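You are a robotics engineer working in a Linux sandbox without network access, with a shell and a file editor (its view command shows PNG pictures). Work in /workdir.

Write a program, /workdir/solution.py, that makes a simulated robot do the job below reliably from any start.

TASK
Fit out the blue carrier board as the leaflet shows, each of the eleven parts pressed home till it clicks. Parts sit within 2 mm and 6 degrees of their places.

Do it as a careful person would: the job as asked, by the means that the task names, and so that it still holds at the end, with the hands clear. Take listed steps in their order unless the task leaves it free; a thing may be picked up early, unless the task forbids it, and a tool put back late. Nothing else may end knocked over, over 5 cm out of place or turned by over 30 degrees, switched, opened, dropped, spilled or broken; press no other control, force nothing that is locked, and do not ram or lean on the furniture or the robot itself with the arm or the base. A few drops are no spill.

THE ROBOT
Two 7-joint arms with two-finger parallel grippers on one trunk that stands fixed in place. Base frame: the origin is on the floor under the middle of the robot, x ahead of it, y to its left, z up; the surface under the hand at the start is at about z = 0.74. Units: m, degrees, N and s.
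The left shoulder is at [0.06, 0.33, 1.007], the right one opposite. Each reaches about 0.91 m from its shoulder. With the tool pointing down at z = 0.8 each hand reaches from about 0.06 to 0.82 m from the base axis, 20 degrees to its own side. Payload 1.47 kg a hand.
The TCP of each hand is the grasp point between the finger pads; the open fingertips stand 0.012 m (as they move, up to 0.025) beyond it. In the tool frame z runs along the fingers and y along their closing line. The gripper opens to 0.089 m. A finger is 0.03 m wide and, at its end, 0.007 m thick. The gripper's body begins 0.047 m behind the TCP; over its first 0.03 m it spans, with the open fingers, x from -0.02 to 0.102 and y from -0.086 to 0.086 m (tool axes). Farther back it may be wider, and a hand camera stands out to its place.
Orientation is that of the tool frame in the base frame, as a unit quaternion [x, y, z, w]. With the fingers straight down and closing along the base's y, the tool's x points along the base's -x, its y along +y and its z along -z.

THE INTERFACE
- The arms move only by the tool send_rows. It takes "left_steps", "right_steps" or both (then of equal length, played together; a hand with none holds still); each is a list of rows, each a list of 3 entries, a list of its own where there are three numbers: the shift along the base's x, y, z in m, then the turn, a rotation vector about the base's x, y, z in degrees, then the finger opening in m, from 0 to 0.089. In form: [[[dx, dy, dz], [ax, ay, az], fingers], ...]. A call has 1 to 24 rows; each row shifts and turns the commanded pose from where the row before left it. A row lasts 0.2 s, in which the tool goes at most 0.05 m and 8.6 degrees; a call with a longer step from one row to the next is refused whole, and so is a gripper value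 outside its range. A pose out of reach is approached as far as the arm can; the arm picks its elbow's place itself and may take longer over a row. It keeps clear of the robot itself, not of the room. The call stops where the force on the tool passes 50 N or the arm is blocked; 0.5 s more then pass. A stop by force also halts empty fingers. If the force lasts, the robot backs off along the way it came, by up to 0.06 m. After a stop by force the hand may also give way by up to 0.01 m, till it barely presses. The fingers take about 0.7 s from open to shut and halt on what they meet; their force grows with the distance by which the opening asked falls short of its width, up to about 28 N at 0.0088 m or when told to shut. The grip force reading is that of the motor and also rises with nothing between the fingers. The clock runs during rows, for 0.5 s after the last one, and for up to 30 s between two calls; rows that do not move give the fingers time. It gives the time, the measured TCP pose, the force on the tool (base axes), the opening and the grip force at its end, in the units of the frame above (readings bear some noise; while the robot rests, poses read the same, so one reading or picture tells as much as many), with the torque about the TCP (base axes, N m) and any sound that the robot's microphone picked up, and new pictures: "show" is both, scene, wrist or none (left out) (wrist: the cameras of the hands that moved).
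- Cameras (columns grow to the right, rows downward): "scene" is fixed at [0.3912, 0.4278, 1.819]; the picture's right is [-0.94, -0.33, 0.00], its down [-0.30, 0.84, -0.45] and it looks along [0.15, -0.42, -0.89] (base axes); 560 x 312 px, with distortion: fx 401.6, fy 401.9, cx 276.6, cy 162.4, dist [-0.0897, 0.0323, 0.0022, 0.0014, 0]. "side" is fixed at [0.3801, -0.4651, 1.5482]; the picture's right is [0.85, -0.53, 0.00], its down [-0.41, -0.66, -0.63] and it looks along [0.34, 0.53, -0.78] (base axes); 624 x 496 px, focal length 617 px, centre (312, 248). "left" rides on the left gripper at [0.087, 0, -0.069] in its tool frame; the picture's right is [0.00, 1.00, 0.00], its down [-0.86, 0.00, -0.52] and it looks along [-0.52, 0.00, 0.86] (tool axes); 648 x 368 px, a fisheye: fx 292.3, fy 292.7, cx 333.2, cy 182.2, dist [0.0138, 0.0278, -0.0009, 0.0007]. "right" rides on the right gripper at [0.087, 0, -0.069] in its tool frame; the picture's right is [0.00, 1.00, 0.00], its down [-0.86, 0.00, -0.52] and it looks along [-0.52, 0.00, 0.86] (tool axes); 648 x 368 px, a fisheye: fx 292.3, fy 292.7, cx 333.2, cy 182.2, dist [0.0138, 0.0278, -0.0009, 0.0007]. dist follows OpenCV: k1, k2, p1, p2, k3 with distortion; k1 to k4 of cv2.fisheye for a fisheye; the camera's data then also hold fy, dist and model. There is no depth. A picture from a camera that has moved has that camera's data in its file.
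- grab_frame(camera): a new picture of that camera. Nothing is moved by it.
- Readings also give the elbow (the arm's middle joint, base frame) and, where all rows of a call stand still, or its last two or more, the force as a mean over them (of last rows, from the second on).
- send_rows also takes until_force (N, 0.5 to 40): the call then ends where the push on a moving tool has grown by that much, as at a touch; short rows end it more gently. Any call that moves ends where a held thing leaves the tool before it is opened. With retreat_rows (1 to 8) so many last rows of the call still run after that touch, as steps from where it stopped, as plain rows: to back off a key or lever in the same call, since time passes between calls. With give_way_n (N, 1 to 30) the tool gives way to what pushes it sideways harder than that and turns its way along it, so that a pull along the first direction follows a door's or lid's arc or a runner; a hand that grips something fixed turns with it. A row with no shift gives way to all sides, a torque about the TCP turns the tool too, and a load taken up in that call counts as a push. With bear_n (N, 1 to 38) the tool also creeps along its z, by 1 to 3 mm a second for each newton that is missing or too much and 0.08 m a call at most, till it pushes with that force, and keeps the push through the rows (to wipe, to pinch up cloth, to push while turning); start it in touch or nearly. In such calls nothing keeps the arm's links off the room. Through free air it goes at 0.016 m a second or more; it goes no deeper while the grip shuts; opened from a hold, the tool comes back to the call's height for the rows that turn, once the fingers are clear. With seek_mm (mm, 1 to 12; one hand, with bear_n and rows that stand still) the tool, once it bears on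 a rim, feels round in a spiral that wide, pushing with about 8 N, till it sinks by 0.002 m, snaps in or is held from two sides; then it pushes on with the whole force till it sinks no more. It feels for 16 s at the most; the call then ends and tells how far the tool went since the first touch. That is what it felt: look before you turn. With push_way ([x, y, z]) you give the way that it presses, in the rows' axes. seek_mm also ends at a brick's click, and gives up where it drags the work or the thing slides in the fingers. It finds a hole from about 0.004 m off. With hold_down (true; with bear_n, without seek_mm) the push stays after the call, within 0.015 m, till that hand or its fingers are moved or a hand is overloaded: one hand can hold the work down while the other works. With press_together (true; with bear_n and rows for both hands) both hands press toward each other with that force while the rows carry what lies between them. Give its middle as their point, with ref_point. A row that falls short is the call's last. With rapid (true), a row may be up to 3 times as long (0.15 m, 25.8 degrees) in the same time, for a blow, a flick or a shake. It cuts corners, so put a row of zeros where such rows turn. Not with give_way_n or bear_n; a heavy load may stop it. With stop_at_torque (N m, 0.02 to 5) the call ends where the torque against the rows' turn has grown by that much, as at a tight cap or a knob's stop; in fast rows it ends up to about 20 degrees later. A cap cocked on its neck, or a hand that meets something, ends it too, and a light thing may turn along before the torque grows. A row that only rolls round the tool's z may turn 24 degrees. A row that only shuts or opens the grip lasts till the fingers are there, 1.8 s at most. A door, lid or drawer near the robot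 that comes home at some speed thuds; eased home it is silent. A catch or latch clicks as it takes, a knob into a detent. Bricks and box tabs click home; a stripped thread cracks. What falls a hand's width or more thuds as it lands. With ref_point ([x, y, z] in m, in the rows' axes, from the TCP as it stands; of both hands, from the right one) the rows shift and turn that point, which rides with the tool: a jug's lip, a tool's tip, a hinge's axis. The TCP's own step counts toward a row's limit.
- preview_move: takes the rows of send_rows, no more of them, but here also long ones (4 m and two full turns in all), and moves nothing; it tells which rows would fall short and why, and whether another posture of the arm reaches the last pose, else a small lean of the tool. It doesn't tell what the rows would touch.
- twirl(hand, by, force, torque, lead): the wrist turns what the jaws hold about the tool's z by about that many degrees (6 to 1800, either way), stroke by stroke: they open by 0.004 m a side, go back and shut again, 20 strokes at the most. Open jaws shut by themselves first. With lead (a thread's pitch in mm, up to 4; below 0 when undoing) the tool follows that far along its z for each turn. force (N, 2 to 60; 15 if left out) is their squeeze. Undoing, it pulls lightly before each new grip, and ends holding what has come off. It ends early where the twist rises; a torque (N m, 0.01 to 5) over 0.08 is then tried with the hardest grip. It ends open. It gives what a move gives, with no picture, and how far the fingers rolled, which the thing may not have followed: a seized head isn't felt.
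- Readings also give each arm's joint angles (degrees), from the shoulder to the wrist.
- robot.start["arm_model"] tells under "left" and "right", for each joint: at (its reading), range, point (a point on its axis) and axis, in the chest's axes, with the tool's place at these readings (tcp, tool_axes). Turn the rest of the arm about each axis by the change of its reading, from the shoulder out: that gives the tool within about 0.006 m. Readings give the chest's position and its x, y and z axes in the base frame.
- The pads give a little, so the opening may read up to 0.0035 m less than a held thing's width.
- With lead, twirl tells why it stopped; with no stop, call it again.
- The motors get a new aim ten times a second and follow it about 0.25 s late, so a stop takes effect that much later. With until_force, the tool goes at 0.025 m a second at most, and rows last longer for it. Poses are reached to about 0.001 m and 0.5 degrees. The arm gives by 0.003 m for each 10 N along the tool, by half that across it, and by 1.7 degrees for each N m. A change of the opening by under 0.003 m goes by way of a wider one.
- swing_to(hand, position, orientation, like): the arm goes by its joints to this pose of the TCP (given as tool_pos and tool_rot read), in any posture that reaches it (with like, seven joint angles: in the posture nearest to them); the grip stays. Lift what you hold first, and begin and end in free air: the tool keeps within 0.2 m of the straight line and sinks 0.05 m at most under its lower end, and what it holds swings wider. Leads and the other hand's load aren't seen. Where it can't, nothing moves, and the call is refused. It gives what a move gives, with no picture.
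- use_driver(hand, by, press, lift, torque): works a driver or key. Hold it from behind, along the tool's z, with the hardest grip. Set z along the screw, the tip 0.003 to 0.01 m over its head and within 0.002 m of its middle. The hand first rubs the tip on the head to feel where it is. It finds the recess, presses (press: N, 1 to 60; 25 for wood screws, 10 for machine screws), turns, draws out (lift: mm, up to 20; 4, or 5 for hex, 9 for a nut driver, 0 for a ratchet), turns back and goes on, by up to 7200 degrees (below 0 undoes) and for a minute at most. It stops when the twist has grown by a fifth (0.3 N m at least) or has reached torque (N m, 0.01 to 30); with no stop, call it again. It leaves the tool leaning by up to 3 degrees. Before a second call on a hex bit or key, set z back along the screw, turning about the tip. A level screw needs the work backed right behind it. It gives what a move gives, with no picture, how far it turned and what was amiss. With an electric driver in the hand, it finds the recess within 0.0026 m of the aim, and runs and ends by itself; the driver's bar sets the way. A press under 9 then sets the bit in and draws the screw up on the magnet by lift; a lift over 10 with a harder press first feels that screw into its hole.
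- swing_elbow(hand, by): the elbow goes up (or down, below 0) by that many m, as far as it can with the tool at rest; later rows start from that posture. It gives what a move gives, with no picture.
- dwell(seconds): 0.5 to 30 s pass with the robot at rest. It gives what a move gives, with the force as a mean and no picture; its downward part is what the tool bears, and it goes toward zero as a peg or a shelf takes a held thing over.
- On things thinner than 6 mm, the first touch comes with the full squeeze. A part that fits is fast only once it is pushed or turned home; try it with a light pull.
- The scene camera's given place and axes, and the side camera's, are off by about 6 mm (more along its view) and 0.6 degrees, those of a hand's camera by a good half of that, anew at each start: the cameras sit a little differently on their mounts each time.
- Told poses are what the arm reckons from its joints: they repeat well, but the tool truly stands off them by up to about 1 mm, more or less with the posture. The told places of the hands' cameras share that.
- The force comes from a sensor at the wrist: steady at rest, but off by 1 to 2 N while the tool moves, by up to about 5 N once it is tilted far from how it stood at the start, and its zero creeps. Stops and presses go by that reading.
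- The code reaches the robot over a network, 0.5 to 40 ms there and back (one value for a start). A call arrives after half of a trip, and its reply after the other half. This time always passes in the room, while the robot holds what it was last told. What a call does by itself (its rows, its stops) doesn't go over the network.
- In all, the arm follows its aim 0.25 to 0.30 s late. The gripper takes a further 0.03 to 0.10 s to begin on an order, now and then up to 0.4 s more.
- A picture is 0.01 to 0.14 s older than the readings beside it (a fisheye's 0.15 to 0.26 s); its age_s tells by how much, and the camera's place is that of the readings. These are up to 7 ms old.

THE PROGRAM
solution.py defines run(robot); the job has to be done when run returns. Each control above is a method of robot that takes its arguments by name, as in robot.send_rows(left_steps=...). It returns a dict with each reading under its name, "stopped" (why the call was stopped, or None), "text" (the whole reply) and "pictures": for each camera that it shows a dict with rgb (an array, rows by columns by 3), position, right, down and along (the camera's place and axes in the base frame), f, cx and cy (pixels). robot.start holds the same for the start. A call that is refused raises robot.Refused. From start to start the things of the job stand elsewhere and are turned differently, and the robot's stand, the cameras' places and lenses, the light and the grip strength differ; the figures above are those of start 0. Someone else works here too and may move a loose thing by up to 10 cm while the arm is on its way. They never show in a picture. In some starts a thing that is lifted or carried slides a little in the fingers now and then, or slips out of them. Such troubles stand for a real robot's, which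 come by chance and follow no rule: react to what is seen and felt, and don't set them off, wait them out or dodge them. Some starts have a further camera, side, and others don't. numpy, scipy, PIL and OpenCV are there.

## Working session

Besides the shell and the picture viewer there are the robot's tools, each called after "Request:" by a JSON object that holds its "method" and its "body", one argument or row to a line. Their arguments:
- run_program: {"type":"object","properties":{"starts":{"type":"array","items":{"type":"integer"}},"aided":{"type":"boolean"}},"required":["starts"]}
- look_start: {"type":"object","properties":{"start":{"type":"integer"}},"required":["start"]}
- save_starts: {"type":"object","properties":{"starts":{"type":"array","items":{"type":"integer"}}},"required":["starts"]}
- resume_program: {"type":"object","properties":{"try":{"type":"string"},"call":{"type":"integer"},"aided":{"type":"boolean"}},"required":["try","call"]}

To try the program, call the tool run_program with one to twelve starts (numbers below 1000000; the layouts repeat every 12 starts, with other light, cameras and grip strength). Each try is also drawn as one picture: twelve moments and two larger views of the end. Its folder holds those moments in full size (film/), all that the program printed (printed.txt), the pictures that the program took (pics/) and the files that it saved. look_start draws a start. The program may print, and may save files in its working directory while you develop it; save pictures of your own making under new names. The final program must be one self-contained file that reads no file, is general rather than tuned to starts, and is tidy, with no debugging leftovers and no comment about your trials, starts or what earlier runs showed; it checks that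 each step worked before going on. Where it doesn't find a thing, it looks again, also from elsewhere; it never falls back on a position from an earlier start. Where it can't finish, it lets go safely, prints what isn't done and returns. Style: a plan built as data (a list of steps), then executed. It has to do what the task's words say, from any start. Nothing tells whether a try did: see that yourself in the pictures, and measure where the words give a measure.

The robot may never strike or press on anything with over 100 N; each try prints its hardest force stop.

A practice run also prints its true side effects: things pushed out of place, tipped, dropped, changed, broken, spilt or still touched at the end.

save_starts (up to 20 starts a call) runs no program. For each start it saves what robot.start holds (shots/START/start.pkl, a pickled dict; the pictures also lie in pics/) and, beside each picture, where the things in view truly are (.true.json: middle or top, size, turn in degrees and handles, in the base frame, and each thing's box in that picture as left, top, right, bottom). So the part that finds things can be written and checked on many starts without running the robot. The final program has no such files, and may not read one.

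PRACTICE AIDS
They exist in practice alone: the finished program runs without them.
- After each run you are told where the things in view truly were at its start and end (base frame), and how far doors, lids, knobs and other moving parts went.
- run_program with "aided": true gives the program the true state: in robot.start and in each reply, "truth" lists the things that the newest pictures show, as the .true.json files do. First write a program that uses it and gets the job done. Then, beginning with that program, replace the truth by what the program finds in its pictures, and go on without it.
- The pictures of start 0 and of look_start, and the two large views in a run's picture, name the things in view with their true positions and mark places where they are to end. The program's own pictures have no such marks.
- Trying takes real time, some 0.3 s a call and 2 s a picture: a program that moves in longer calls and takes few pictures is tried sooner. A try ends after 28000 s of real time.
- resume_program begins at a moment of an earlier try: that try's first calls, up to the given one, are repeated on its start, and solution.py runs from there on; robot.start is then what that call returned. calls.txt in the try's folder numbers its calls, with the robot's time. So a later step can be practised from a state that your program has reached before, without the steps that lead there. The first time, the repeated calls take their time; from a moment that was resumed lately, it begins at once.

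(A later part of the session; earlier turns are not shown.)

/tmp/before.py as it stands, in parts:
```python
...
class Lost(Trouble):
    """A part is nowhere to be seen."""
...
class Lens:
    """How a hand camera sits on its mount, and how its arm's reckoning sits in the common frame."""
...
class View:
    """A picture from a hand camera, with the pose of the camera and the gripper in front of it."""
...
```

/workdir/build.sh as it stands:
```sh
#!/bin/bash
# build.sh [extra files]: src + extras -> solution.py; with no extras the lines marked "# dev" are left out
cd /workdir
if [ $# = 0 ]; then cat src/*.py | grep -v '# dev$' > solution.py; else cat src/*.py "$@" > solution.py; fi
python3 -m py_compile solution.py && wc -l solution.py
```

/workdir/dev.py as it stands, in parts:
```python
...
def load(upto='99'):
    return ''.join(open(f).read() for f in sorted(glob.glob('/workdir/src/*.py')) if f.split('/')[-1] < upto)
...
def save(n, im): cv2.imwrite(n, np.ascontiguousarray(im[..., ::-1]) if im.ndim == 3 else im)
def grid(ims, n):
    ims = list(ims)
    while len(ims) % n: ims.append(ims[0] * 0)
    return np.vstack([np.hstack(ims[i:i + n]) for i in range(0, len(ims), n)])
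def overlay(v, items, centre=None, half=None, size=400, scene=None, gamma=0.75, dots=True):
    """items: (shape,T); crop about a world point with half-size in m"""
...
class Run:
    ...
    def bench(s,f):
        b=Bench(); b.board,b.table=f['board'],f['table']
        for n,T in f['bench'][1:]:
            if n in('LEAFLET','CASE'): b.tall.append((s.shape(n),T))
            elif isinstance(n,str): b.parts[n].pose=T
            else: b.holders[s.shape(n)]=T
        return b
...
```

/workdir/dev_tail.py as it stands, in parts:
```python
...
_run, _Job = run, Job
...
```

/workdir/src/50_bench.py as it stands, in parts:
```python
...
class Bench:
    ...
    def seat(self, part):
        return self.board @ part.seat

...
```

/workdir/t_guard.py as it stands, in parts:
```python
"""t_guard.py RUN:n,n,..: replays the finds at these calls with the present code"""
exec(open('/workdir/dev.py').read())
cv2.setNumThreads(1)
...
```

Request:
{"method": "run_program", "body": {
  "starts": [420,421,422,423,424,425,426,427,428,429,430,431],
  "aided": false
}}

```text
start 420: the program ran to its end; ended at 805 s after 591 calls; force stops 0; side effects: none; picture: runs/024_start420/film.png
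truly, at the start (base frame, m): red node module middle [0.761, 0.15, 0.77], turned -89.0 degrees; yellow node module middle [0.665, 0.191, 0.77], turned -89.0 degrees; green node module middle [0.76, 0.192, 0.77], turned -89.0 degrees; orange node module middle [0.666, 0.149, 0.77], turned -89.0 degrees; clock card middle [0.717, -0.14, 0.765], turned -93.0 degrees; purple radio stick middle [0.715, -0.182, 0.767], turned -93.0 degrees; power module middle [0.793, -0.039, 0.746], turned 66.0 degrees; grey relay middle [0.691, 0.225, 0.748], turned 64.0 degrees; red fuse middle [0.482, -0.148, 0.743], turned -141.0 degrees; blue fuse middle [0.48, 0.028, 0.743], turned -51.0 degrees; copper chip cooler middle [0.454, 0.099, 0.749], turned -173.0 degrees; yellow patch lead middle [0.58, 0.283, 0.743]; red patch lead middle [0.579, 0.367, 0.743]; yellow patch plug middle [0.671, 0.304, 0.746], turned -90.0 degrees; yellow patch plug middle [0.671, 0.261, 0.746], turned -90.0 degrees; red patch plug middle [0.671, 0.346, 0.746], turned -90.0 degrees
truly, at the end (base frame, m): red node module middle [0.707, 0.07, 0.787], turned -90.0 degrees; yellow node module middle [0.707, 0.03, 0.786], turned -90.0 degrees; green node module middle [0.707, -0.01, 0.787], turned -90.0 degrees; orange node module middle [0.707, -0.05, 0.787], turned -90.0 degrees; clock card middle [0.59, -0.01, 0.78], turned -90.0 degrees; purple radio stick middle [0.59, -0.05, 0.783], turned -90.0 degrees; power module middle [0.552, 0.07, 0.782], turned -90.0 degrees; grey relay middle [0.545, 0.03, 0.78], turned -90.0 degrees; red fuse middle [0.545, -0.01, 0.775], turned -90.0 degrees; blue fuse middle [0.545, -0.05, 0.775], turned 90.0 degrees; copper chip cooler middle [0.587, 0.036, 0.771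], turned 90.0 degrees; blue patch lead middle [0.579, 0.452, 0.743]; green deck middle [0.577, -0.432, 0.757], turned -92.0 degrees; green patch lead middle [0.579, 0.538, 0.743]; red patch lead middle [0.579, 0.367, 0.743]; stack base middle [0.587, -0.61, 0.75], turned -90.0 degrees
survey
bring_out cooler
bring_out relay
bring_out power module
bring_out blue fuse
bring_out red fuse
fit red module
fit yellow module
fit green module
fit orange module
fit cooler
fit radio
fit clock
fit relay
fit power module
fit blue fuse
fit red fuse
check
All eleven parts are home.

start 421: the program ran to its end; ended at 931 s after 682 calls; force stops 0; side effects: none; picture: runs/024_start421/film.png
truly, at the start (base frame, m): red node module middle [0.78, 0.092, 0.77], turned -92.0 degrees; yellow node module middle [0.687, 0.138, 0.77], turned -92.0 degrees; green node module middle [0.781, 0.134, 0.77], turned -92.0 degrees; orange node module middle [0.685, 0.096, 0.77], turned -92.0 degrees; clock card middle [0.714, -0.185, 0.765], turned -92.0 degrees; purple radio stick middle [0.713, -0.227, 0.767], turned -92.0 degrees; power module middle [0.498, -0.09, 0.746], turned 5.0 degrees; grey relay middle [0.475, -0.001, 0.748], turned 140.0 degrees; red fuse middle [0.454, -0.221, 0.743], turned -2.0 degrees; blue fuse middle [0.548, -0.188, 0.743], turned -123.0 degrees; copper chip cooler middle [0.438, -0.117, 0.749], turned -58.0 degrees; yellow patch lead middle [0.58, 0.233, 0.743]; red patch lead middle [0.579, 0.317, 0.743]; yellow patch plug middle [0.671, 0.211, 0.746], turned -90.0 degrees; yellow patch plug middle [0.671, 0.254, 0.746], turned -90.0 degrees; module holder middle [0.688, 0.117, 0.747], turned -92.0 degrees
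truly, at the end (base frame, m): red node module middle [0.707, 0.02, 0.786], turned -90.0 degrees; yellow node module middle [0.707, -0.02, 0.786], turned -90.0 degrees; green node module middle [0.707, -0.06, 0.786], turned -90.0 degrees; orange node module middle [0.707, -0.1, 0.787], turned -90.0 degrees; clock card middle [0.59, -0.06, 0.781], turned -90.0 degrees; purple radio stick middle [0.59, -0.1, 0.783], turned -90.0 degrees; power module middle [0.553, 0.02, 0.782], turned -90.0 degrees; grey relay middle [0.545, -0.02, 0.78], turned -90.0 degrees; red fuse middle [0.545, -0.06, 0.775], turned -90.0 degrees; blue fuse middle [0.545, -0.1, 0.775], turned 90.0 degrees; copper chip cooler middle [0.587, -0.014, 0.771], turned -90.0 degrees; green deck middle [0.577, -0.482, 0.757], turned -92.0 degrees; blue patch lead middle [0.579, 0.402, 0.743]; yellow deck middle [0.577, -0.33, 0.757], turned -93.0 degrees; red patch lead middle [0.579, 0.317, 0.743]; stack base middle [0.587, -0.66, 0.75], turned -90.0 degrees
survey
bring_out cooler
bring_out relay
bring_out power module
bring_out blue fuse
bring_out red fuse
fit red module
fit yellow module
fit green module
fit orange module
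fit cooler
fit radio
fit clock
fit relay
the relay slipped in the fingers
the relay is not where it was
fit power module
fit blue fuse
fit red fuse
check
All eleven parts are home.

start 422: the program ran to its end; ended at 1837 s after 978 calls; force stops 0; side effects: none; picture: runs/024_start422/film.png
truly, at the start (base frame, m): red node module middle [0.729, 0.15, 0.77], turned -91.0 degrees; yellow node module middle [0.634, 0.193, 0.77], turned -91.0 degrees; green node module middle [0.729, 0.192, 0.77], turned -91.0 degrees; orange node module middle [0.634, 0.151, 0.77], turned -91.0 degrees; clock card middle [0.654, -0.133, 0.765], turned -92.0 degrees; purple radio stick middle [0.653, -0.175, 0.767], turned -92.0 degrees; power module middle [0.435, 0.096, 0.746], turned 41.0 degrees; grey relay middle [0.405, -0.046, 0.748], turned -118.0 degrees; red fuse middle [0.501, -0.165, 0.743], turned 87.0 degrees; blue fuse middle [0.523, 0.115, 0.745], turned -90.0 degrees; copper chip cooler middle [0.743, -0.05, 0.749], turned 156.0 degrees; yellow deck middle [0.527, -0.28, 0.757], turned -93.0 degrees; card holder middle [0.613, -0.153, 0.747], turned -92.0 degrees; yellow patch lead middle [0.53, 0.283, 0.743]; red patch lead middle [0.529, 0.367, 0.743]; blue deck middle [0.667, -0.28, 0.757], turned -87.0 degrees
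truly, at the end (base frame, m): red node module middle [0.657, 0.07, 0.787], turned -90.0 degrees; yellow node module middle [0.657, 0.03, 0.787], turned -90.0 degrees; green node module middle [0.657, -0.01, 0.787], turned -90.0 degrees; orange node module middle [0.657, -0.05, 0.786], turned -90.0 degrees; clock card middle [0.54, -0.01, 0.78], turned -90.0 degrees; purple radio stick middle [0.54, -0.05, 0.783], turned -90.0 degrees; power module middle [0.503, 0.07, 0.782], turned -90.0 degrees; grey relay middle [0.495, 0.03, 0.78], turned -90.0 degrees; red fuse middle [0.617, -0.096, 0.745], turned 101.0 degrees; blue fuse middle [0.495, -0.05, 0.775], turned 90.0 degrees; copper chip cooler middle [0.537, 0.036, 0.771], turned 90.0 degrees; blue patch lead middle [0.529, 0.452, 0.743]; green deck middle [0.527, -0.432, 0.757], turned -92.0 degrees; green patch lead middle [0.529, 0.538, 0.743]; red patch lead middle [0.529, 0.367, 0.743]; stack base middle [0.537, -0.61, 0.75], turned -90.0 degrees
survey
bring_out cooler
bring_out relay
bring_out power module
bring_out blue fuse
bring_out red fuse
fit red module
fit yellow module
fit green module
fit orange module
fit cooler
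fit radio
fit clock
fit relay
fit power module
fit blue fuse
the fingers did not close on the blue fuse
fit red fuse
the red fuse slipped in the fingers
the fingers did not get down to the red fuse
there is no room to grip the red fuse
the fingers did not get down to the red fuse
the fingers did not close on the red fuse
the fingers did not get down to the red fuse
the fingers did not get down to the red fuse
the fingers did not get down to the red fuse
the fingers did not get down to the red fuse
the fingers did not get down to the red fuse
the fingers did not get down to the red fuse
the fingers did not get down to the red fuse
Not finished: the red fuse could not be fitted. Still to fit: red fuse

start 423: the program ran to its end; ended at 1381 s after 939 calls; force stops 0; side effects: none; picture: runs/024_start423/film.png
truly, at the start (base frame, m): red node module middle [0.707, 0.166, 0.77], turned -88.0 degrees; yellow node module middle [0.611, 0.206, 0.77], turned -88.0 degrees; green node module middle [0.706, 0.208, 0.77], turned -88.0 degrees; orange node module middle [0.612, 0.164, 0.77], turned -88.0 degrees; clock card middle [0.65, -0.132, 0.765], turned -85.0 degrees; purple radio stick middle [0.654, -0.174, 0.767], turned -85.0 degrees; power module middle [0.749, 0.037, 0.746], turned 53.0 degrees; grey relay middle [0.4, 0.124, 0.748], turned -107.0 degrees; red fuse middle [0.414, -0.109, 0.743], turned -88.0 degrees; blue fuse middle [0.446, 0.12, 0.743], turned 159.0 degrees; copper chip cooler middle [0.374, 0.05, 0.749], turned -164.0 degrees; yellow deck middle [0.527, -0.28, 0.757], turned -93.0 degrees; card holder middle [0.612, -0.156, 0.747], turned -85.0 degrees; yellow patch lead middle [0.53, 0.283, 0.743]; green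 deck middle [0.527, -0.432, 0.757], turned -92.0 degrees; blue deck middle [0.667, -0.28, 0.757], turned -87.0 degrees
truly, at the end (base frame, m): red node module middle [0.657, 0.07, 0.786], turned -90.0 degrees; yellow node module middle [0.657, 0.03, 0.787], turned -90.0 degrees; green node module middle [0.657, -0.01, 0.786], turned -90.0 degrees; orange node module middle [0.657, -0.05, 0.786], turned -90.0 degrees; clock card middle [0.54, -0.01, 0.78], turned -90.0 degrees; purple radio stick middle [0.54, -0.05, 0.783], turned -90.0 degrees; power module middle [0.502, 0.07, 0.782], turned -90.0 degrees; grey relay middle [0.495, 0.03, 0.78], turned -90.0 degrees; red fuse middle [0.495, -0.01, 0.775], turned -90.0 degrees; blue fuse middle [0.495, -0.05, 0.776], turned 90.0 degrees; copper chip cooler middle [0.537, 0.036, 0.771], turned 90.0 degrees; green deck middle [0.527, -0.432, 0.757], turned -92.0 degrees; blue patch lead middle [0.529, 0.452, 0.743]; green patch lead middle [0.529, 0.538, 0.743]; red patch lead middle [0.529, 0.367, 0.743]; stack base middle [0.537, -0.61, 0.75], turned -90.0 degrees
survey
bring_out cooler
bring_out relay
bring_out power module
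bring_out blue fuse
bring_out red fuse
fit red module
fit yellow module
fit green module
the green module slipped in the fingers
fit orange module
fit cooler
the fingers did not close on the cooler
the cooler slipped in the fingers
the cooler slipped in the fingers
fit radio
fit clock
fit relay
the relay slipped in the fingers
fit power module
fit blue fuse
fit red fuse
check
All eleven parts are home.

start 424: the program ran to its end; ended at 886 s after 644 calls; force stops 0; side effects: none; picture: runs/024_start424/film.png
truly, at the start (base frame, m): red node module middle [0.72, 0.197, 0.77], turned -92.0 degrees; yellow node module middle [0.627, 0.243, 0.77], turned -92.0 degrees; green node module middle [0.722, 0.239, 0.77], turned -92.0 degrees; orange node module middle [0.625, 0.201, 0.77], turned -92.0 degrees; clock card middle [0.677, -0.08, 0.765], turned -86.0 degrees; purple radio stick middle [0.68, -0.122, 0.767], turned -86.0 degrees; power module middle [0.402, 0.117, 0.746], turned -176.0 degrees; grey relay middle [0.727, 0.047, 0.748], turned 163.0 degrees; red fuse middle [0.716, 0.004, 0.743], turned -27.0 degrees; blue fuse middle [0.455, 0.031, 0.743], turned -4.0 degrees; copper chip cooler middle [0.392, -0.016, 0.749], turned 109.0 degrees; yellow deck middle [0.527, -0.23, 0.757], turned -93.0 degrees; card holder middle [0.639, -0.103, 0.747], turned -86.0 degrees; blue deck middle [0.667, -0.23, 0.757], turned -87.0 degrees; yellow patch lead middle [0.53, 0.333, 0.743]; green deck middle [0.527, -0.382, 0.757], turned -92.0 degrees
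truly, at the end (base frame, m): red node module middle [0.657, 0.12, 0.787], turned -90.0 degrees; yellow node module middle [0.657, 0.08, 0.786], turned -90.0 degrees; green node module middle [0.657, 0.04, 0.787], turned -90.0 degrees; orange node module middle [0.657, 0.0, 0.786], turned -90.0 degrees; clock card middle [0.54, 0.04, 0.78], turned -90.0 degrees; purple radio stick middle [0.539, 0.0, 0.783], turned -90.0 degrees; power module middle [0.503, 0.12, 0.781], turned -90.0 degrees; grey relay middle [0.495, 0.08, 0.78], turned -90.0 degrees; red fuse middle [0.495, 0.04, 0.776], turned 90.0 degrees; blue fuse middle [0.494, 0.0, 0.776], turned 90.0 degrees; copper chip cooler middle [0.537, 0.086, 0.771], turned 90.0 degrees; blue patch lead middle [0.529, 0.502, 0.743]; red patch lead middle [0.529, 0.417, 0.743]; green deck middle [0.527, -0.382, 0.757], turned -92.0 degrees; stack base middle [0.537, -0.56, 0.75], turned -90.0 degrees; green patch lead middle [0.53, 0.588, 0.743]
survey
bring_out cooler
bring_out relay
bring_out power module
bring_out blue fuse
bring_out red fuse
the red fuse slipped in the fingers
fit red module
fit yellow module
fit green module
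fit orange module
fit cooler
fit radio
fit clock
fit relay
fit power module
fit blue fuse
fit red fuse
check
All eleven parts are home.

start 425: the program ran to its end; ended at 1114 s after 778 calls; force stops 0; side effects: none; picture: runs/024_start425/film.png
truly, at the start (base frame, m): red node module middle [0.717, 0.053, 0.77], turned -90.0 degrees; yellow node module middle [0.622, 0.095, 0.77], turned -90.0 degrees; green node module middle [0.717, 0.095, 0.77], turned -90.0 degrees; orange node module middle [0.622, 0.053, 0.77], turned -90.0 degrees; clock card middle [0.669, -0.233, 0.765], turned -87.0 degrees; purple radio stick middle [0.671, -0.274, 0.767], turned -87.0 degrees; power module middle [0.585, 0.022, 0.752], turned -90.0 degrees; grey relay middle [0.35, -0.014, 0.748], turned 105.0 degrees; red fuse middle [0.396, -0.253, 0.743], turned 23.0 degrees; blue fuse middle [0.738, -0.078, 0.743], turned 151.0 degrees; copper chip cooler middle [0.433, -0.057, 0.749], turned -113.0 degrees; yellow patch lead middle [0.53, 0.183, 0.743]; red patch lead middle [0.529, 0.267, 0.743]; yellow patch plug middle [0.621, 0.161, 0.746], turned -90.0 degrees; yellow patch plug middle [0.621, 0.204, 0.746], turned -90.0 degrees; red patch plug middle [0.621, 0.246, 0.746], turned -90.0 degrees
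truly, at the end (base frame, m): red node module middle [0.657, -0.03, 0.786], turned -90.0 degrees; yellow node module middle [0.657, -0.07, 0.786], turned -90.0 degrees; green node module middle [0.657, -0.11, 0.786], turned -90.0 degrees; orange node module middle [0.657, -0.15, 0.787], turned -90.0 degrees; clock card middle [0.54, -0.11, 0.78], turned -90.0 degrees; purple radio stick middle [0.54, -0.15, 0.783], turned -90.0 degrees; power module middle [0.503, -0.03, 0.782], turned -90.0 degrees; grey relay middle [0.495, -0.07, 0.78], turned -90.0 degrees; red fuse middle [0.495, -0.11, 0.775], turned -90.0 degrees; blue fuse middle [0.495, -0.15, 0.775], turned 90.0 degrees; copper chip cooler middle [0.537, -0.064, 0.771], turned -90.0 degrees; green patch lead middle [0.529, 0.438, 0.743]; green deck middle [0.527, -0.532, 0.757], turned -92.0 degrees; yellow deck middle [0.527, -0.38, 0.757], turned -93.0 degrees; blue patch lead middle [0.529, 0.352, 0.743]; red patch lead middle [0.529, 0.267, 0.743]
survey
bring_out cooler
bring_out relay
bring_out power module
the fingers did not get down to the power module
bring_out blue fuse
bring_out red fuse
fit red module
fit yellow module
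fit green module
fit orange module
fit cooler
the cooler slipped in the fingers
the cooler slipped in the fingers
fit radio
fit clock
fit relay
fit power module
fit blue fuse
fit red fuse
check
All eleven parts are home.

start 426: the program ran to its end; ended at 730 s after 565 calls; force stops 0; side effects: none; picture: runs/024_start426/film.png
truly, at the start (base frame, m): red node module middle [0.717, 0.11, 0.77], turned -91.0 degrees; yellow node module middle [0.623, 0.155, 0.77], turned -91.0 degrees; green node module middle [0.718, 0.152, 0.77], turned -91.0 degrees; orange node module middle [0.622, 0.113, 0.77], turned -91.0 degrees; clock card middle [0.722, -0.172, 0.765], turned -81.0 degrees; purple radio stick middle [0.729, -0.213, 0.767], turned -81.0 degrees; power module middle [0.418, 0.047, 0.746], turned -97.0 degrees; grey relay middle [0.73, 0.035, 0.748], turned 35.0 degrees; red fuse middle [0.381, -0.212, 0.743], turned 98.0 degrees; blue fuse middle [0.385, -0.257, 0.743], turned 135.0 degrees; copper chip cooler middle [0.746, -0.024, 0.749], turned 18.0 degrees; yellow deck middle [0.527, -0.33, 0.757], turned -93.0 degrees; blue deck middle [0.667, -0.33, 0.757], turned -87.0 degrees; green deck middle [0.527, -0.482, 0.757], turned -92.0 degrees; card holder middle [0.686, -0.199, 0.747], turned -81.0 degrees; yellow patch lead middle [0.53, 0.233, 0.743]
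truly, at the end (base frame, m): red node module middle [0.657, 0.02, 0.787], turned -90.0 degrees; yellow node module middle [0.657, -0.02, 0.787], turned -90.0 degrees; green node module middle [0.657, -0.06, 0.787], turned -90.0 degrees; orange node module middle [0.657, -0.1, 0.787], turned -90.0 degrees; clock card middle [0.54, -0.06, 0.781], turned -90.0 degrees; purple radio stick middle [0.54, -0.1, 0.783], turned -90.0 degrees; power module middle [0.503, 0.02, 0.782], turned -90.0 degrees; grey relay middle [0.495, -0.02, 0.78], turned -90.0 degrees; red fuse middle [0.495, -0.06, 0.776], turned -90.0 degrees; blue fuse middle [0.495, -0.1, 0.775], turned -90.0 degrees; copper chip cooler middle [0.537, -0.014, 0.771], turned 90.0 degrees; green deck middle [0.527, -0.482, 0.757], turned -92.0 degrees; green patch lead middle [0.529, 0.488, 0.743]; blue patch lead middle [0.529, 0.402, 0.743]; yellow deck middle [0.527, -0.33, 0.757], turned -93.0 degrees; red patch lead middle [0.529, 0.317, 0.743]
survey
bring_out cooler
bring_out relay
bring_out power module
bring_out blue fuse
bring_out red fuse
fit red module
fit yellow module
fit green module
fit orange module
fit cooler
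fit radio
fit clock
fit relay
fit power module
fit blue fuse
fit red fuse
check
All eleven parts are home.

start 427: the program ran to its end; ended at 1019 s after 728 calls; force stops 0; side effects: none; picture: runs/024_start427/film.png
truly, at the start (base frame, m): red node module middle [0.694, 0.162, 0.77], turned -84.0 degrees; yellow node module middle [0.595, 0.195, 0.77], turned -84.0 degrees; green node module middle [0.689, 0.204, 0.77], turned -84.0 degrees; orange node module middle [0.599, 0.153, 0.77], turned -84.0 degrees; clock card middle [0.626, -0.143, 0.765], turned -91.0 degrees; purple radio stick middle [0.625, -0.184, 0.767], turned -91.0 degrees; power module middle [0.738, 0.055, 0.746], turned 155.0 degrees; grey relay middle [0.435, 0.082, 0.748], turned -6.0 degrees; red fuse middle [0.46, -0.026, 0.743], turned 53.0 degrees; blue fuse middle [0.749, -0.079, 0.743], turned 60.0 degrees; copper chip cooler middle [0.428, -0.19, 0.749], turned 7.0 degrees; yellow patch plug middle [0.621, 0.304, 0.746], turned -90.0 degrees; red patch plug middle [0.621, 0.346, 0.746], turned -90.0 degrees; yellow patch lead middle [0.53, 0.283, 0.743]; red patch lead middle [0.529, 0.367, 0.743]; yellow patch plug middle [0.621, 0.261, 0.746], turned -90.0 degrees
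truly, at the end (base frame, m): red node module middle [0.657, 0.07, 0.787], turned -90.0 degrees; yellow node module middle [0.657, 0.03, 0.787], turned -90.0 degrees; green node module middle [0.657, -0.01, 0.787], turned -90.0 degrees; orange node module middle [0.657, -0.05, 0.786], turned -90.0 degrees; clock card middle [0.54, -0.01, 0.78], turned -90.0 degrees; purple radio stick middle [0.54, -0.05, 0.783], turned -90.0 degrees; power module middle [0.503, 0.07, 0.782], turned -90.0 degrees; grey relay middle [0.495, 0.03, 0.78], turned -90.0 degrees; red fuse middle [0.495, -0.01, 0.775], turned 90.0 degrees; blue fuse middle [0.495, -0.05, 0.776], turned -90.0 degrees; copper chip cooler middle [0.537, 0.036, 0.771], turned 90.0 degrees; blue patch lead middle [0.529, 0.452, 0.743]; green deck middle [0.527, -0.432, 0.757], turned -92.0 degrees; green patch lead middle [0.529, 0.538, 0.743]; red patch lead middle [0.529, 0.367, 0.743]; stack base middle [0.537, -0.61, 0.75], turned -90.0 degrees
survey
bring_out cooler
bring_out relay
bring_out power module
bring_out blue fuse
bring_out red fuse
fit red module
fit yellow module
fit green module
fit orange module
fit cooler
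the fingers did not close on the cooler
fit radio
fit clock
fit relay
fit power module
fit blue fuse
fit red fuse
the red fuse slipped in the fingers
check
All eleven parts are home.

start 428: the program ran to its end; ended at 716 s after 529 calls; force stops 0; side effects: none; picture: runs/024_start428/film.png
truly, at the start (base frame, m): red node module middle [0.717, 0.103, 0.77], turned -90.0 degrees; yellow node module middle [0.622, 0.145, 0.77], turned -90.0 degrees; green node module middle [0.717, 0.145, 0.77], turned -90.0 degrees; orange node module middle [0.622, 0.103, 0.77], turned -90.0 degrees; clock card middle [0.637, -0.192, 0.765], turned -98.0 degrees; purple radio stick middle [0.631, -0.233, 0.767], turned -98.0 degrees; power module middle [0.416, 0.126, 0.746], turned -17.0 degrees; grey relay middle [0.437, 0.025, 0.748], turned 132.0 degrees; red fuse middle [0.411, -0.141, 0.743], turned 59.0 degrees; blue fuse middle [0.387, -0.084, 0.743], turned -14.0 degrees; copper chip cooler middle [0.383, 0.049, 0.749], turned -21.0 degrees; yellow patch lead middle [0.53, 0.233, 0.743]; red patch lead middle [0.529, 0.317, 0.743]; card holder middle [0.594, -0.207, 0.747], turned -98.0 degrees; yellow patch plug middle [0.621, 0.211, 0.746], turned -90.0 degrees; module holder middle [0.624, 0.124, 0.747], turned -90.0 degrees
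truly, at the end (base frame, m): red node module middle [0.657, 0.02, 0.786], turned -90.0 degrees; yellow node module middle [0.657, -0.02, 0.787], turned -90.0 degrees; green node module middle [0.657, -0.06, 0.786], turned -90.0 degrees; orange node module middle [0.657, -0.1, 0.787], turned -90.0 degrees; clock card middle [0.54, -0.06, 0.78], turned -90.0 degrees; purple radio stick middle [0.54, -0.1, 0.783], turned -90.0 degrees; power module middle [0.503, 0.02, 0.782], turned -90.0 degrees; grey relay middle [0.495, -0.02, 0.78], turned -90.0 degrees; red fuse middle [0.494, -0.06, 0.776], turned -90.0 degrees; blue fuse middle [0.494, -0.1, 0.775], turned -90.0 degrees; copper chip cooler middle [0.537, -0.014, 0.771], turned -90.0 degrees; green deck middle [0.527, -0.482, 0.757], turned -92.0 degrees; green patch lead middle [0.529, 0.488, 0.743]; blue patch lead middle [0.529, 0.402, 0.743]; yellow deck middle [0.527, -0.33, 0.757], turned -93.0 degrees; red patch lead middle [0.529, 0.317, 0.743]
survey
bring_out cooler
bring_out relay
bring_out power module
bring_out blue fuse
bring_out red fuse
fit red module
fit yellow module
fit green module
fit orange module
fit cooler
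fit radio
fit clock
fit relay
fit power module
fit blue fuse
fit red fuse
check
All eleven parts are home.

start 429: the program ran to its end; ended at 801 s after 605 calls; force stops 0; side effects: none; picture: runs/024_start429/film.png
truly, at the start (base frame, m): red node module middle [0.702, 0.103, 0.77], turned -89.0 degrees; yellow node module middle [0.607, 0.144, 0.77], turned -89.0 degrees; green node module middle [0.702, 0.145, 0.77], turned -89.0 degrees; orange node module middle [0.607, 0.102, 0.77], turned -89.0 degrees; clock card middle [0.648, -0.19, 0.765], turned -92.0 degrees; purple radio stick middle [0.647, -0.231, 0.767], turned -92.0 degrees; power module middle [0.403, -0.066, 0.746], turned 8.0 degrees; grey relay middle [0.402, -0.005, 0.748], turned -42.0 degrees; red fuse middle [0.734, -0.137, 0.743], turned -110.0 degrees; blue fuse middle [0.731, -0.199, 0.743], turned 97.0 degrees; copper chip cooler middle [0.492, -0.187, 0.749], turned -35.0 degrees; yellow patch lead middle [0.53, 0.233, 0.743]; module holder middle [0.61, 0.123, 0.747], turned -89.0 degrees; yellow patch plug middle [0.621, 0.211, 0.746], turned -90.0 degrees; red patch lead middle [0.529, 0.317, 0.743]; yellow patch plug middle [0.621, 0.254, 0.746], turned -90.0 degrees
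truly, at the end (base frame, m): red node module middle [0.657, 0.02, 0.787], turned -90.0 degrees; yellow node module middle [0.657, -0.02, 0.786], turned -90.0 degrees; green node module middle [0.657, -0.06, 0.786], turned -90.0 degrees; orange node module middle [0.657, -0.1, 0.787], turned -90.0 degrees; clock card middle [0.54, -0.06, 0.781], turned -90.0 degrees; purple radio stick middle [0.54, -0.1, 0.783], turned -90.0 degrees; power module middle [0.503, 0.02, 0.782], turned -90.0 degrees; grey relay middle [0.495, -0.02, 0.78], turned -90.0 degrees; red fuse middle [0.495, -0.06, 0.776], turned 90.0 degrees; blue fuse middle [0.495, -0.1, 0.776], turned 90.0 degrees; copper chip cooler middle [0.537, -0.014, 0.771], turned -90.0 degrees; green deck middle [0.527, -0.482, 0.757], turned -92.0 degrees; green patch lead middle [0.529, 0.488, 0.743]; blue patch lead middle [0.529, 0.402, 0.743]; yellow deck middle [0.527, -0.33, 0.757], turned -93.0 degrees; red patch lead middle [0.529, 0.317, 0.743]
survey
bring_out cooler
bring_out relay
bring_out power module
bring_out blue fuse
bring_out red fuse
fit red module
fit yellow module
fit green module
fit orange module
fit cooler
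fit radio
fit clock
the clock slipped in the fingers
fit relay
fit power module
fit blue fuse
fit red fuse
check
All eleven parts are home.

start 430: the program ran to its end; ended at 1224 s after 818 calls; force stops 0; side effects: none; picture: runs/024_start430/film.png
truly, at the start (base frame, m): red node module middle [0.709, 0.095, 0.77], turned -91.0 degrees; yellow node module middle [0.614, 0.138, 0.77], turned -91.0 degrees; green node module middle [0.709, 0.137, 0.77], turned -91.0 degrees; orange node module middle [0.614, 0.096, 0.77], turned -91.0 degrees; clock card middle [0.667, -0.178, 0.765], turned -85.0 degrees; purple radio stick middle [0.671, -0.22, 0.767], turned -85.0 degrees; power module middle [0.424, 0.066, 0.746], turned 19.0 degrees; grey relay middle [0.402, -0.073, 0.748], turned -56.0 degrees; red fuse middle [0.549, -0.232, 0.743], turned -129.0 degrees; blue fuse middle [0.744, -0.236, 0.743], turned 38.0 degrees; copper chip cooler middle [0.46, -0.226, 0.749], turned -4.0 degrees; yellow deck middle [0.527, -0.33, 0.757], turned -93.0 degrees; card holder middle [0.629, -0.202, 0.747], turned -85.0 degrees; yellow patch lead middle [0.53, 0.233, 0.743]; blue deck middle [0.667, -0.33, 0.757], turned -87.0 degrees; green deck middle [0.527, -0.482, 0.757], turned -92.0 degrees
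truly, at the end (base frame, m): red node module middle [0.657, 0.02, 0.786], turned -90.0 degrees; yellow node module middle [0.657, -0.02, 0.786], turned -90.0 degrees; green node module middle [0.657, -0.06, 0.787], turned -90.0 degrees; orange node module middle [0.657, -0.1, 0.787], turned -90.0 degrees; clock card middle [0.54, -0.06, 0.781], turned -90.0 degrees; purple radio stick middle [0.54, -0.1, 0.783], turned -90.0 degrees; power module middle [0.503, 0.02, 0.782], turned -90.0 degrees; grey relay middle [0.495, -0.02, 0.78], turned -90.0 degrees; red fuse middle [0.495, -0.06, 0.775], turned 90.0 degrees; blue fuse middle [0.495, -0.1, 0.775], turned 90.0 degrees; copper chip cooler middle [0.537, -0.014, 0.771], turned 90.0 degrees; green deck middle [0.527, -0.482, 0.757], turned -92.0 degrees; green patch lead middle [0.529, 0.488, 0.743]; blue patch lead middle [0.529, 0.402, 0.743]; yellow deck middle [0.528, -0.33, 0.757], turned -94.0 degrees; red patch lead middle [0.529, 0.317, 0.743]
survey
bring_out cooler
bring_out relay
bring_out power module
bring_out blue fuse
bring_out red fuse
fit red module
fit yellow module
fit green module
fit orange module
fit cooler
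the cooler slipped in the fingers
fit radio
fit clock
fit relay
the relay slipped in the fingers
fit power module
fit blue fuse
fit red fuse
the red fuse is not where it was
check
All eleven parts are home.

start 431: the program ran to its end; ended at 827 s after 613 calls; force stops 0; side effects: none; picture: runs/024_start431/film.png
truly, at the start (base frame, m): red node module middle [0.717, 0.103, 0.77], turned -90.0 degrees; yellow node module middle [0.622, 0.145, 0.77], turned -90.0 degrees; green node module middle [0.717, 0.145, 0.77], turned -90.0 degrees; orange node module middle [0.622, 0.103, 0.77], turned -90.0 degrees; clock card middle [0.714, -0.184, 0.765], turned -90.0 degrees; purple radio stick middle [0.714, -0.226, 0.767], turned -90.0 degrees; power module middle [0.666, 0.194, 0.75], turned -75.0 degrees; grey relay middle [0.419, 0.064, 0.748], turned 150.0 degrees; red fuse middle [0.414, -0.005, 0.743], turned 10.0 degrees; blue fuse middle [0.767, -0.067, 0.743], turned 122.0 degrees; copper chip cooler middle [0.428, -0.093, 0.749], turned 178.0 degrees; yellow deck middle [0.527, -0.33, 0.757], turned -93.0 degrees; yellow patch lead middle [0.53, 0.232, 0.743]; card holder middle [0.674, -0.205, 0.747], turned -90.0 degrees; red patch lead middle [0.529, 0.317, 0.743]; yellow patch plug middle [0.621, 0.211, 0.746], turned -89.0 degrees
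truly, at the end (base frame, m): red node module middle [0.657, 0.02, 0.787], turned -90.0 degrees; yellow node module middle [0.657, -0.02, 0.786], turned -90.0 degrees; green node module middle [0.657, -0.06, 0.786], turned -90.0 degrees; orange node module middle [0.657, -0.1, 0.787], turned -90.0 degrees; clock card middle [0.54, -0.06, 0.781], turned -90.0 degrees; purple radio stick middle [0.54, -0.1, 0.783], turned -90.0 degrees; power module middle [0.503, 0.02, 0.782], turned -90.0 degrees; grey relay middle [0.495, -0.02, 0.78], turned -90.0 degrees; red fuse middle [0.494, -0.06, 0.775], turned 90.0 degrees; blue fuse middle [0.495, -0.1, 0.776], turned -90.0 degrees; copper chip cooler middle [0.537, -0.014, 0.771], turned 90.0 degrees; green deck middle [0.527, -0.482, 0.757], turned -92.0 degrees; green patch lead middle [0.53, 0.488, 0.743]; blue patch lead middle [0.529, 0.402, 0.743]; yellow deck middle [0.527, -0.33, 0.757], turned -93.0 degrees; red patch lead middle [0.529, 0.317, 0.743]
survey
bring_out cooler
bring_out relay
bring_out power module
bring_out blue fuse
bring_out red fuse
fit red module
fit yellow module
fit green module
fit orange module
fit cooler
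fit radio
fit clock
fit relay
fit power module
fit blue fuse
fit red fuse
check
All eleven parts are home.
```

```bash
cd /workdir; cp solution.py sol_024.py; ls runs/024_start422 runs/024_start422/pics | head -20; ls runs/024_start422/pics | wc -l; ls runs/024_start422/pics | tail -30;  sed -n 1,5p runs/024_start422/calls.txt | cut -c1-300; wc -l runs/024_start422/calls.txt
```

```text
runs/024_start422:
calls.txt
film
film.png
pics
printed.txt
solution.py

runs/024_start422/pics:
000_left.json
000_left.png
000_right.json
000_right.png
000_scene.json
000_scene.png
000_side.json
000_side.png
007_left.json
007_left.png
010_left.json
272
913_right.json
913_right.png
916_right.json
916_right.png
927_right.json
927_right.png
932_right.json
932_right.png
937_right.json
937_right.png
942_right.json
942_right.png
946_right.json
946_right.png
957_right.json
957_right.png
962_right.json
962_right.png
967_right.json
967_right.png
972_right.json
972_right.png
976_right.json
976_right.png
987_right.json
987_right.png
992_right.json
992_right.png
997_right.json
997_right.png
1 0.9 s send_rows
2 3.7 s swing_to
3 4.7 s send_rows
4 6.6 s send_rows
5 7.6 s dwell
978 runs/024_start422/calls.txt
```

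View /workdir/runs/024_start422/film.png

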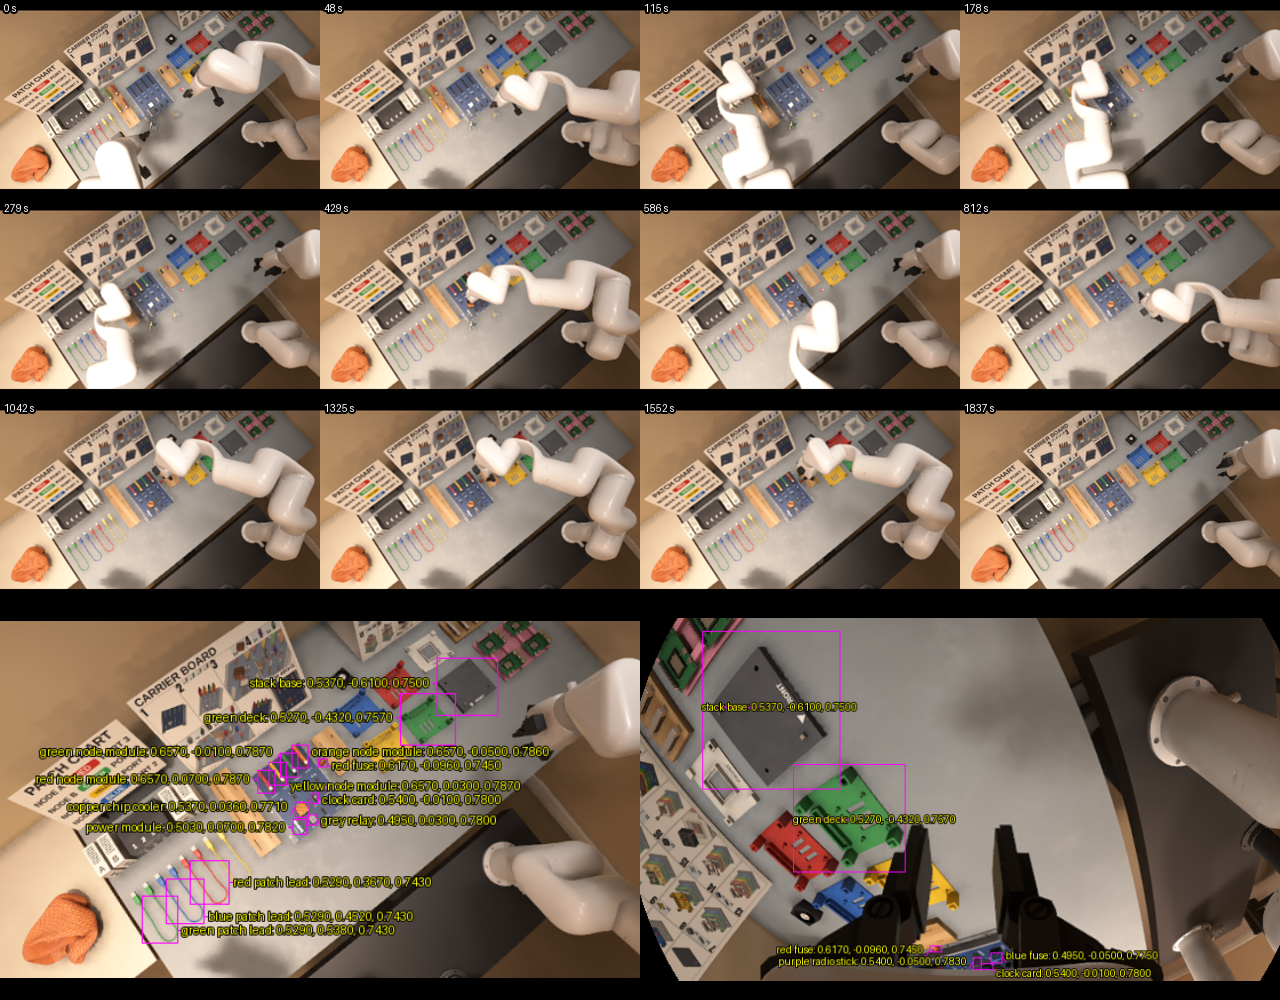

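```bash
cd /workdir; cat runs/024_start422/pics/976_right.json | head -c 900; echo; sed -n 560,720p runs/024_start422/calls.txt | awk '{printf "%s:%s:%s ", $1,$2,substr($4,1,5)} END {print ""}'; ls runs/024_start422/pics/*.png | sed 's/.*\///' | sort -n | tail -75 | tr '\n' ' '
```

```text
{"position": [0.6152, -0.2101, 0.8686], "right": [-0.9982, 0.0461, 0.0381], "down": [0.0598, 0.7278, 0.6832], "along": [0.0038, 0.6843, -0.7292], "f": 292.3, "cx": 333.2, "cy": 182.2, "fy": 292.7, "dist": [0.0138, 0.0278, -0.0009, 0.0007], "model": "fisheye", "age_s": 0.239}
560:744.6:dwell 561:744.6:grab_ 562:745.4:send_ 563:746.5:dwell 564:747.6:send_ 565:748.8:send_ 566:749.9:send_ 567:751.1:send_ 568:752.2:send_ 569:753.4:send_ 570:754.5:send_ 571:755.7:send_ 572:756.9:send_ 573:758.0:send_ 574:759.2:send_ 575:760.3:send_ 576:761.3:send_ 577:762.4:send_ 578:763.4:dwell 579:763.4:grab_ 580:764.8:send_ 581:767.2:swing 582:768.5:send_ 583:769.6:dwell 584:769.6:grab_ 585:770.5:send_ 586:773.5:send_ 587:774.5:dwell 588:775.5:send_ 589:777.2:send_ 590:778.6:send_ 591:780.9:swing 592:782.5:dwell 593:783.4:send_ 594:784.9:dwell 595:785.7:send_ 596:788.3:swing 597:789.3:send_ 598:790.5:send_ 599:794.9:swing 600:795.8:send_ 601:796.8:dwell 602:796.9:grab_ 603:797.7:send_ 604:800.2:swing 605:801.1:send_ 606:802.2:dwell 607:802.2:grab_ 608:803.0:send_ 609:805.4:swing 610:807.1:send_ 611:808.1:dwell 612:808.2:grab_ 613:809.0:send_ 614:811.5:swing 615:812.5:send_ 616:813.5:dwell 617:813.5:grab_ 618:826.5:send_ 619:827.3:send_ 620:831.7:swing 621:832.6:send_ 622:833.7:dwell 623:833.7:grab_ 624:834.5:send_ 625:835.9:swing 626:837.3:send_ 627:838.3:dwell 628:838.4:grab_ 629:839.7:send_ 630:842.0:swing 631:843.0:send_ 632:844.0:dwell 633:844.0:grab_ 634:844.8:send_ 635:847.6:swing 636:848.7:send_ 637:849.7:dwell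 638:849.8:grab_ 639:851.1:send_ 640:853.4:swing 641:854.2:send_ 642:855.2:dwell 643:855.2:grab_ 644:858.8:send_ 645:859.6:send_ 646:865.9:swing 647:866.9:send_ 648:867.9:dwell 649:867.9:grab_ 650:868.9:send_ 651:871.1:swing 652:872.4:send_ 653:873.5:dwell 654:873.5:grab_ 655:875.6:send_ 656:878.1:swing 657:879.1:send_ 658:880.1:dwell 659:880.1:grab_ 660:880.9:send_ 661:884.4:swing 662:885.6:send_ 663:886.6:dwell 664:886.6:grab_ 665:888.0:send_ 666:890.3:swing 667:891.2:send_ 668:892.3:dwell 669:892.3:grab_ 670:923.8:send_ 671:924.9:dwell 672:924.9:grab_ 673:951.7:send_ 674:956.4:swing 675:957.7:send_ 676:958.8:dwell 677:958.8:grab_ 678:985.1:send_ 679:986.8:send_ 680:987.7:send_ 681:989.3:dwell 682:990.8:dwell 683:992.1:send_ 684:995.7:send_ 685:996.7:dwell 686:996.8:grab_ 687:997.6:send_ 688:1000.0:swing 689:1000.9:send_ 690:1002.0:dwell 691:1002.0:grab_ 692:1002.8:send_ 693:1005.2:swing 694:1006.2:send_ 695:1007.2:dwell 696:1007.2:grab_ 697:1008.0:send_ 698:1010.5:swing 699:1011.5:send_ 700:1012.5:dwell 701:1012.5:grab_ 702:1042.4:send_ 703:1047.6:swing 704:1048.9:send_ 705:1050.0:dwell 706:1050.0:grab_ 707:1076.1:send_ 708:1080.9:swing 709:1082.1:send_ 710:1083.1:dwell 711:1083.1:grab_ 712:1114.7:dwell 713:1116.2:dwell 714:1117.6:send_ 715:1118.9:send_ 716:1124.4:swing 717:1125.3:send_ 718:1126.4:dwell 719:1126.4:grab_ 720:1127.2:send_ 
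569_right.png 575_left.png 590_right.png 593_left.png 602_right.png 609_left.png 627_left.png 633_left.png 651_right.png 656_right.png 661_right.png 667_right.png 673_left.png 678_left.png 683_left.png 688_left.png 694_left.png 700_right.png 705_right.png 710_right.png 715_right.png 720_right.png 724_right.png 729_right.png 739_right.png 744_right.png 749_right.png 754_right.png 760_right.png 765_right.png 774_right.png 779_right.png 784_right.png 789_right.png 795_right.png 804_right.png 809_right.png 814_right.png 819_right.png 825_right.png 837_right.png 842_right.png 847_right.png 853_right.png 856_right.png 867_right.png 872_right.png 877_right.png 883_right.png 886_right.png 897_right.png 902_right.png 908_right.png 913_right.png 916_right.png 927_right.png 932_right.png 937_right.png 942_right.png 946_right.png 957_right.png 962_right.png 967_right.png 972_right.png 976_right.png 987_right.png 992_right.png 997_right.png 1002_right.png 1005_right.png 1017_right.png 1022_right.png 1027_right.png 1032_right.png 1035_right.png 
```

```bash
cd /workdir; cat > t_pics.py <<'EOF'
"""t_pics.py RUN x,y,z half n n n ...: crops of a clean run's pictures about a point"""
exec(open('/workdir/dev.py').read())
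c=np.array(eval(sys.argv[2])); ims=[]
for n in sys.argv[4:]:
    f=[f for f in glob.glob(f'/workdir/runs/{sys.argv[1]}/pics/{int(n):03d}_*.png')][0]; p=json.load(open(f[:-3]+'json')); p['rgb']=cv2.imread(f)[...,::-1]
    v=View(p,0.03,Lens()); im=overlay(v,[],c,float(sys.argv[3]),390); cv2.putText(im,n,(5,20),0,0.6,(255,255,0),2); ims.append(im)
save('v/a.png',grid(ims,4))
EOF
python3 t_pics.py 024_start422 0.617,-0.096,0.745 0.06 720 724 729 760 765 795 825 853 856 886 976 1035
```

```text
(no output)
```

View /workdir/v/a.png

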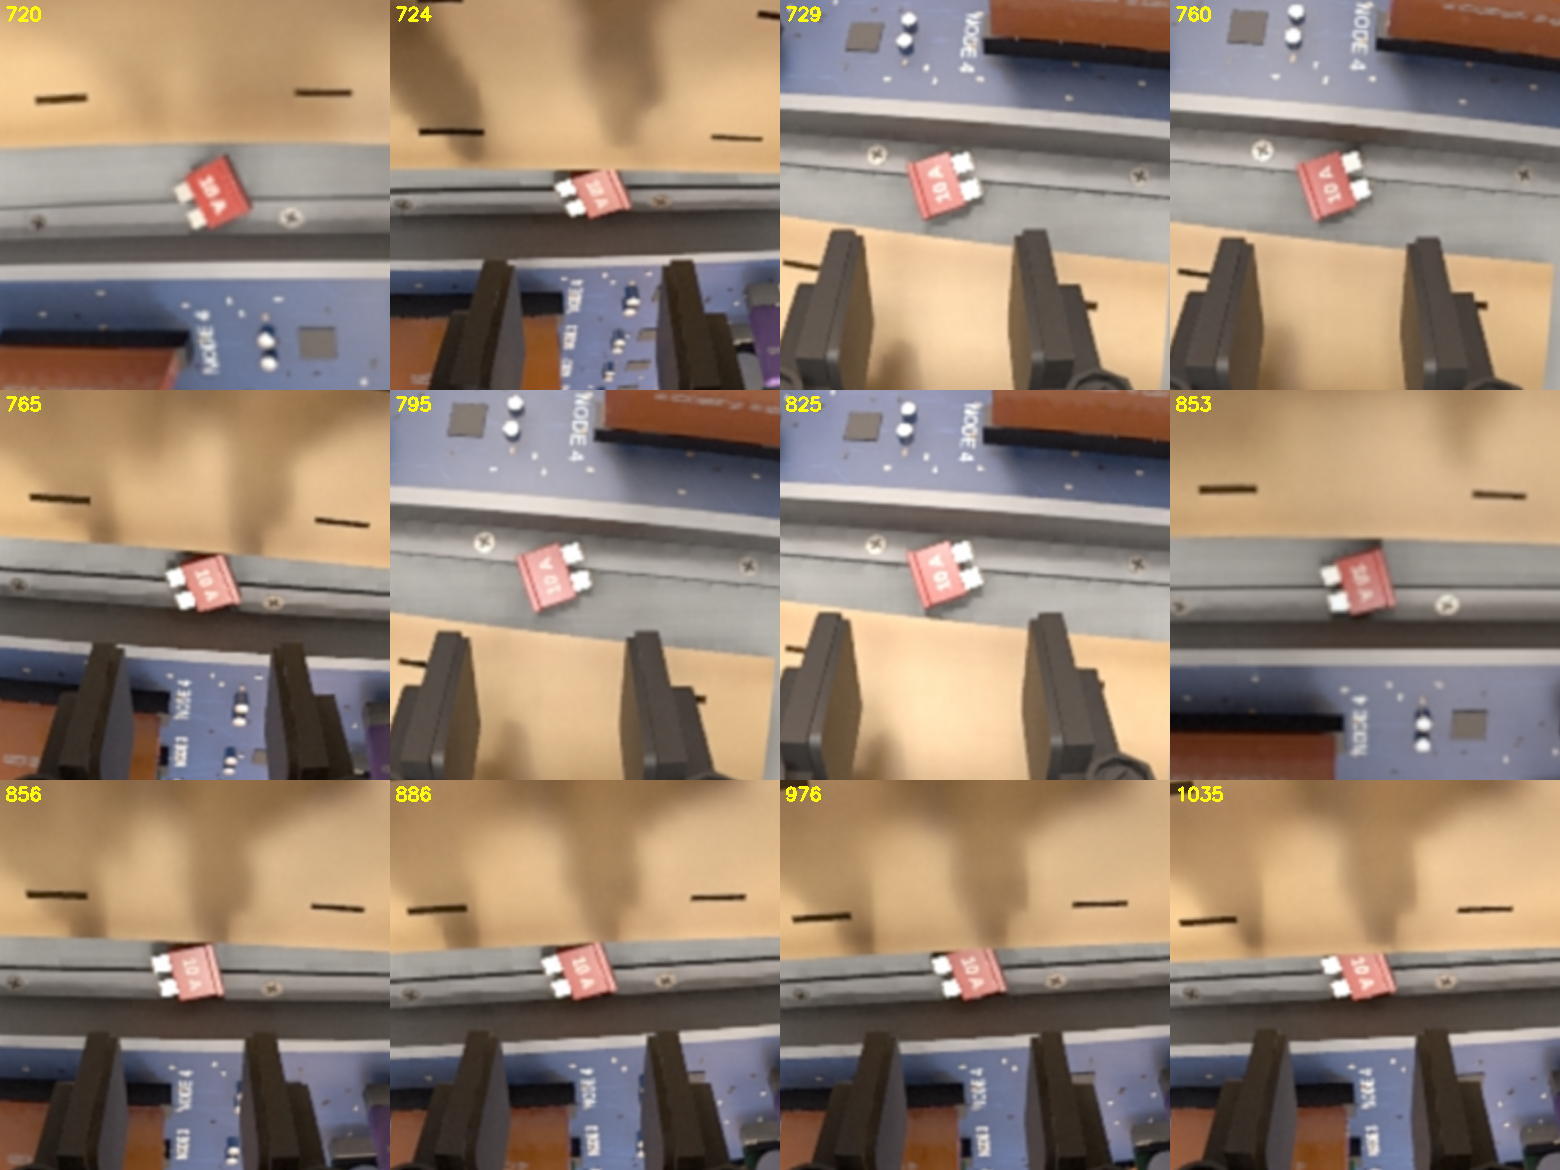

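```bash
cd /workdir; cat > dev_rest.py <<'EOF'


# ----- resume a clean run: the parts named in LEFT are still to fit, the others count as seated
LEFT = ['red fuse']; MOST = 4
PLAN = [("survey",)] + [("fit", n) for n in LEFT]
_stock = _Job.take_stock
def take_stock(self, views, parts, *a):
    if not self.bench.first_views:
        for p in self.bench.parts.values():
            if p.name not in LEFT: p.pose = p.last = self.bench.seat(p); p.clicked = p.home = True
        parts = [self.bench.parts[n] for n in LEFT]
    return _stock(self, views, parts, *a)
_Job.take_stock = take_stock
_rec = _Job.recover; _n = [0]
def recover(self, part, afresh):
    _n[0] += 1
    if _n[0] > MOST: raise Lost('enough')
    return _rec(self, part, afresh)
_Job.recover = recover
EOF
./build.sh dev_tail.py dev_rest.py
```

```text
1984 solution.py
```

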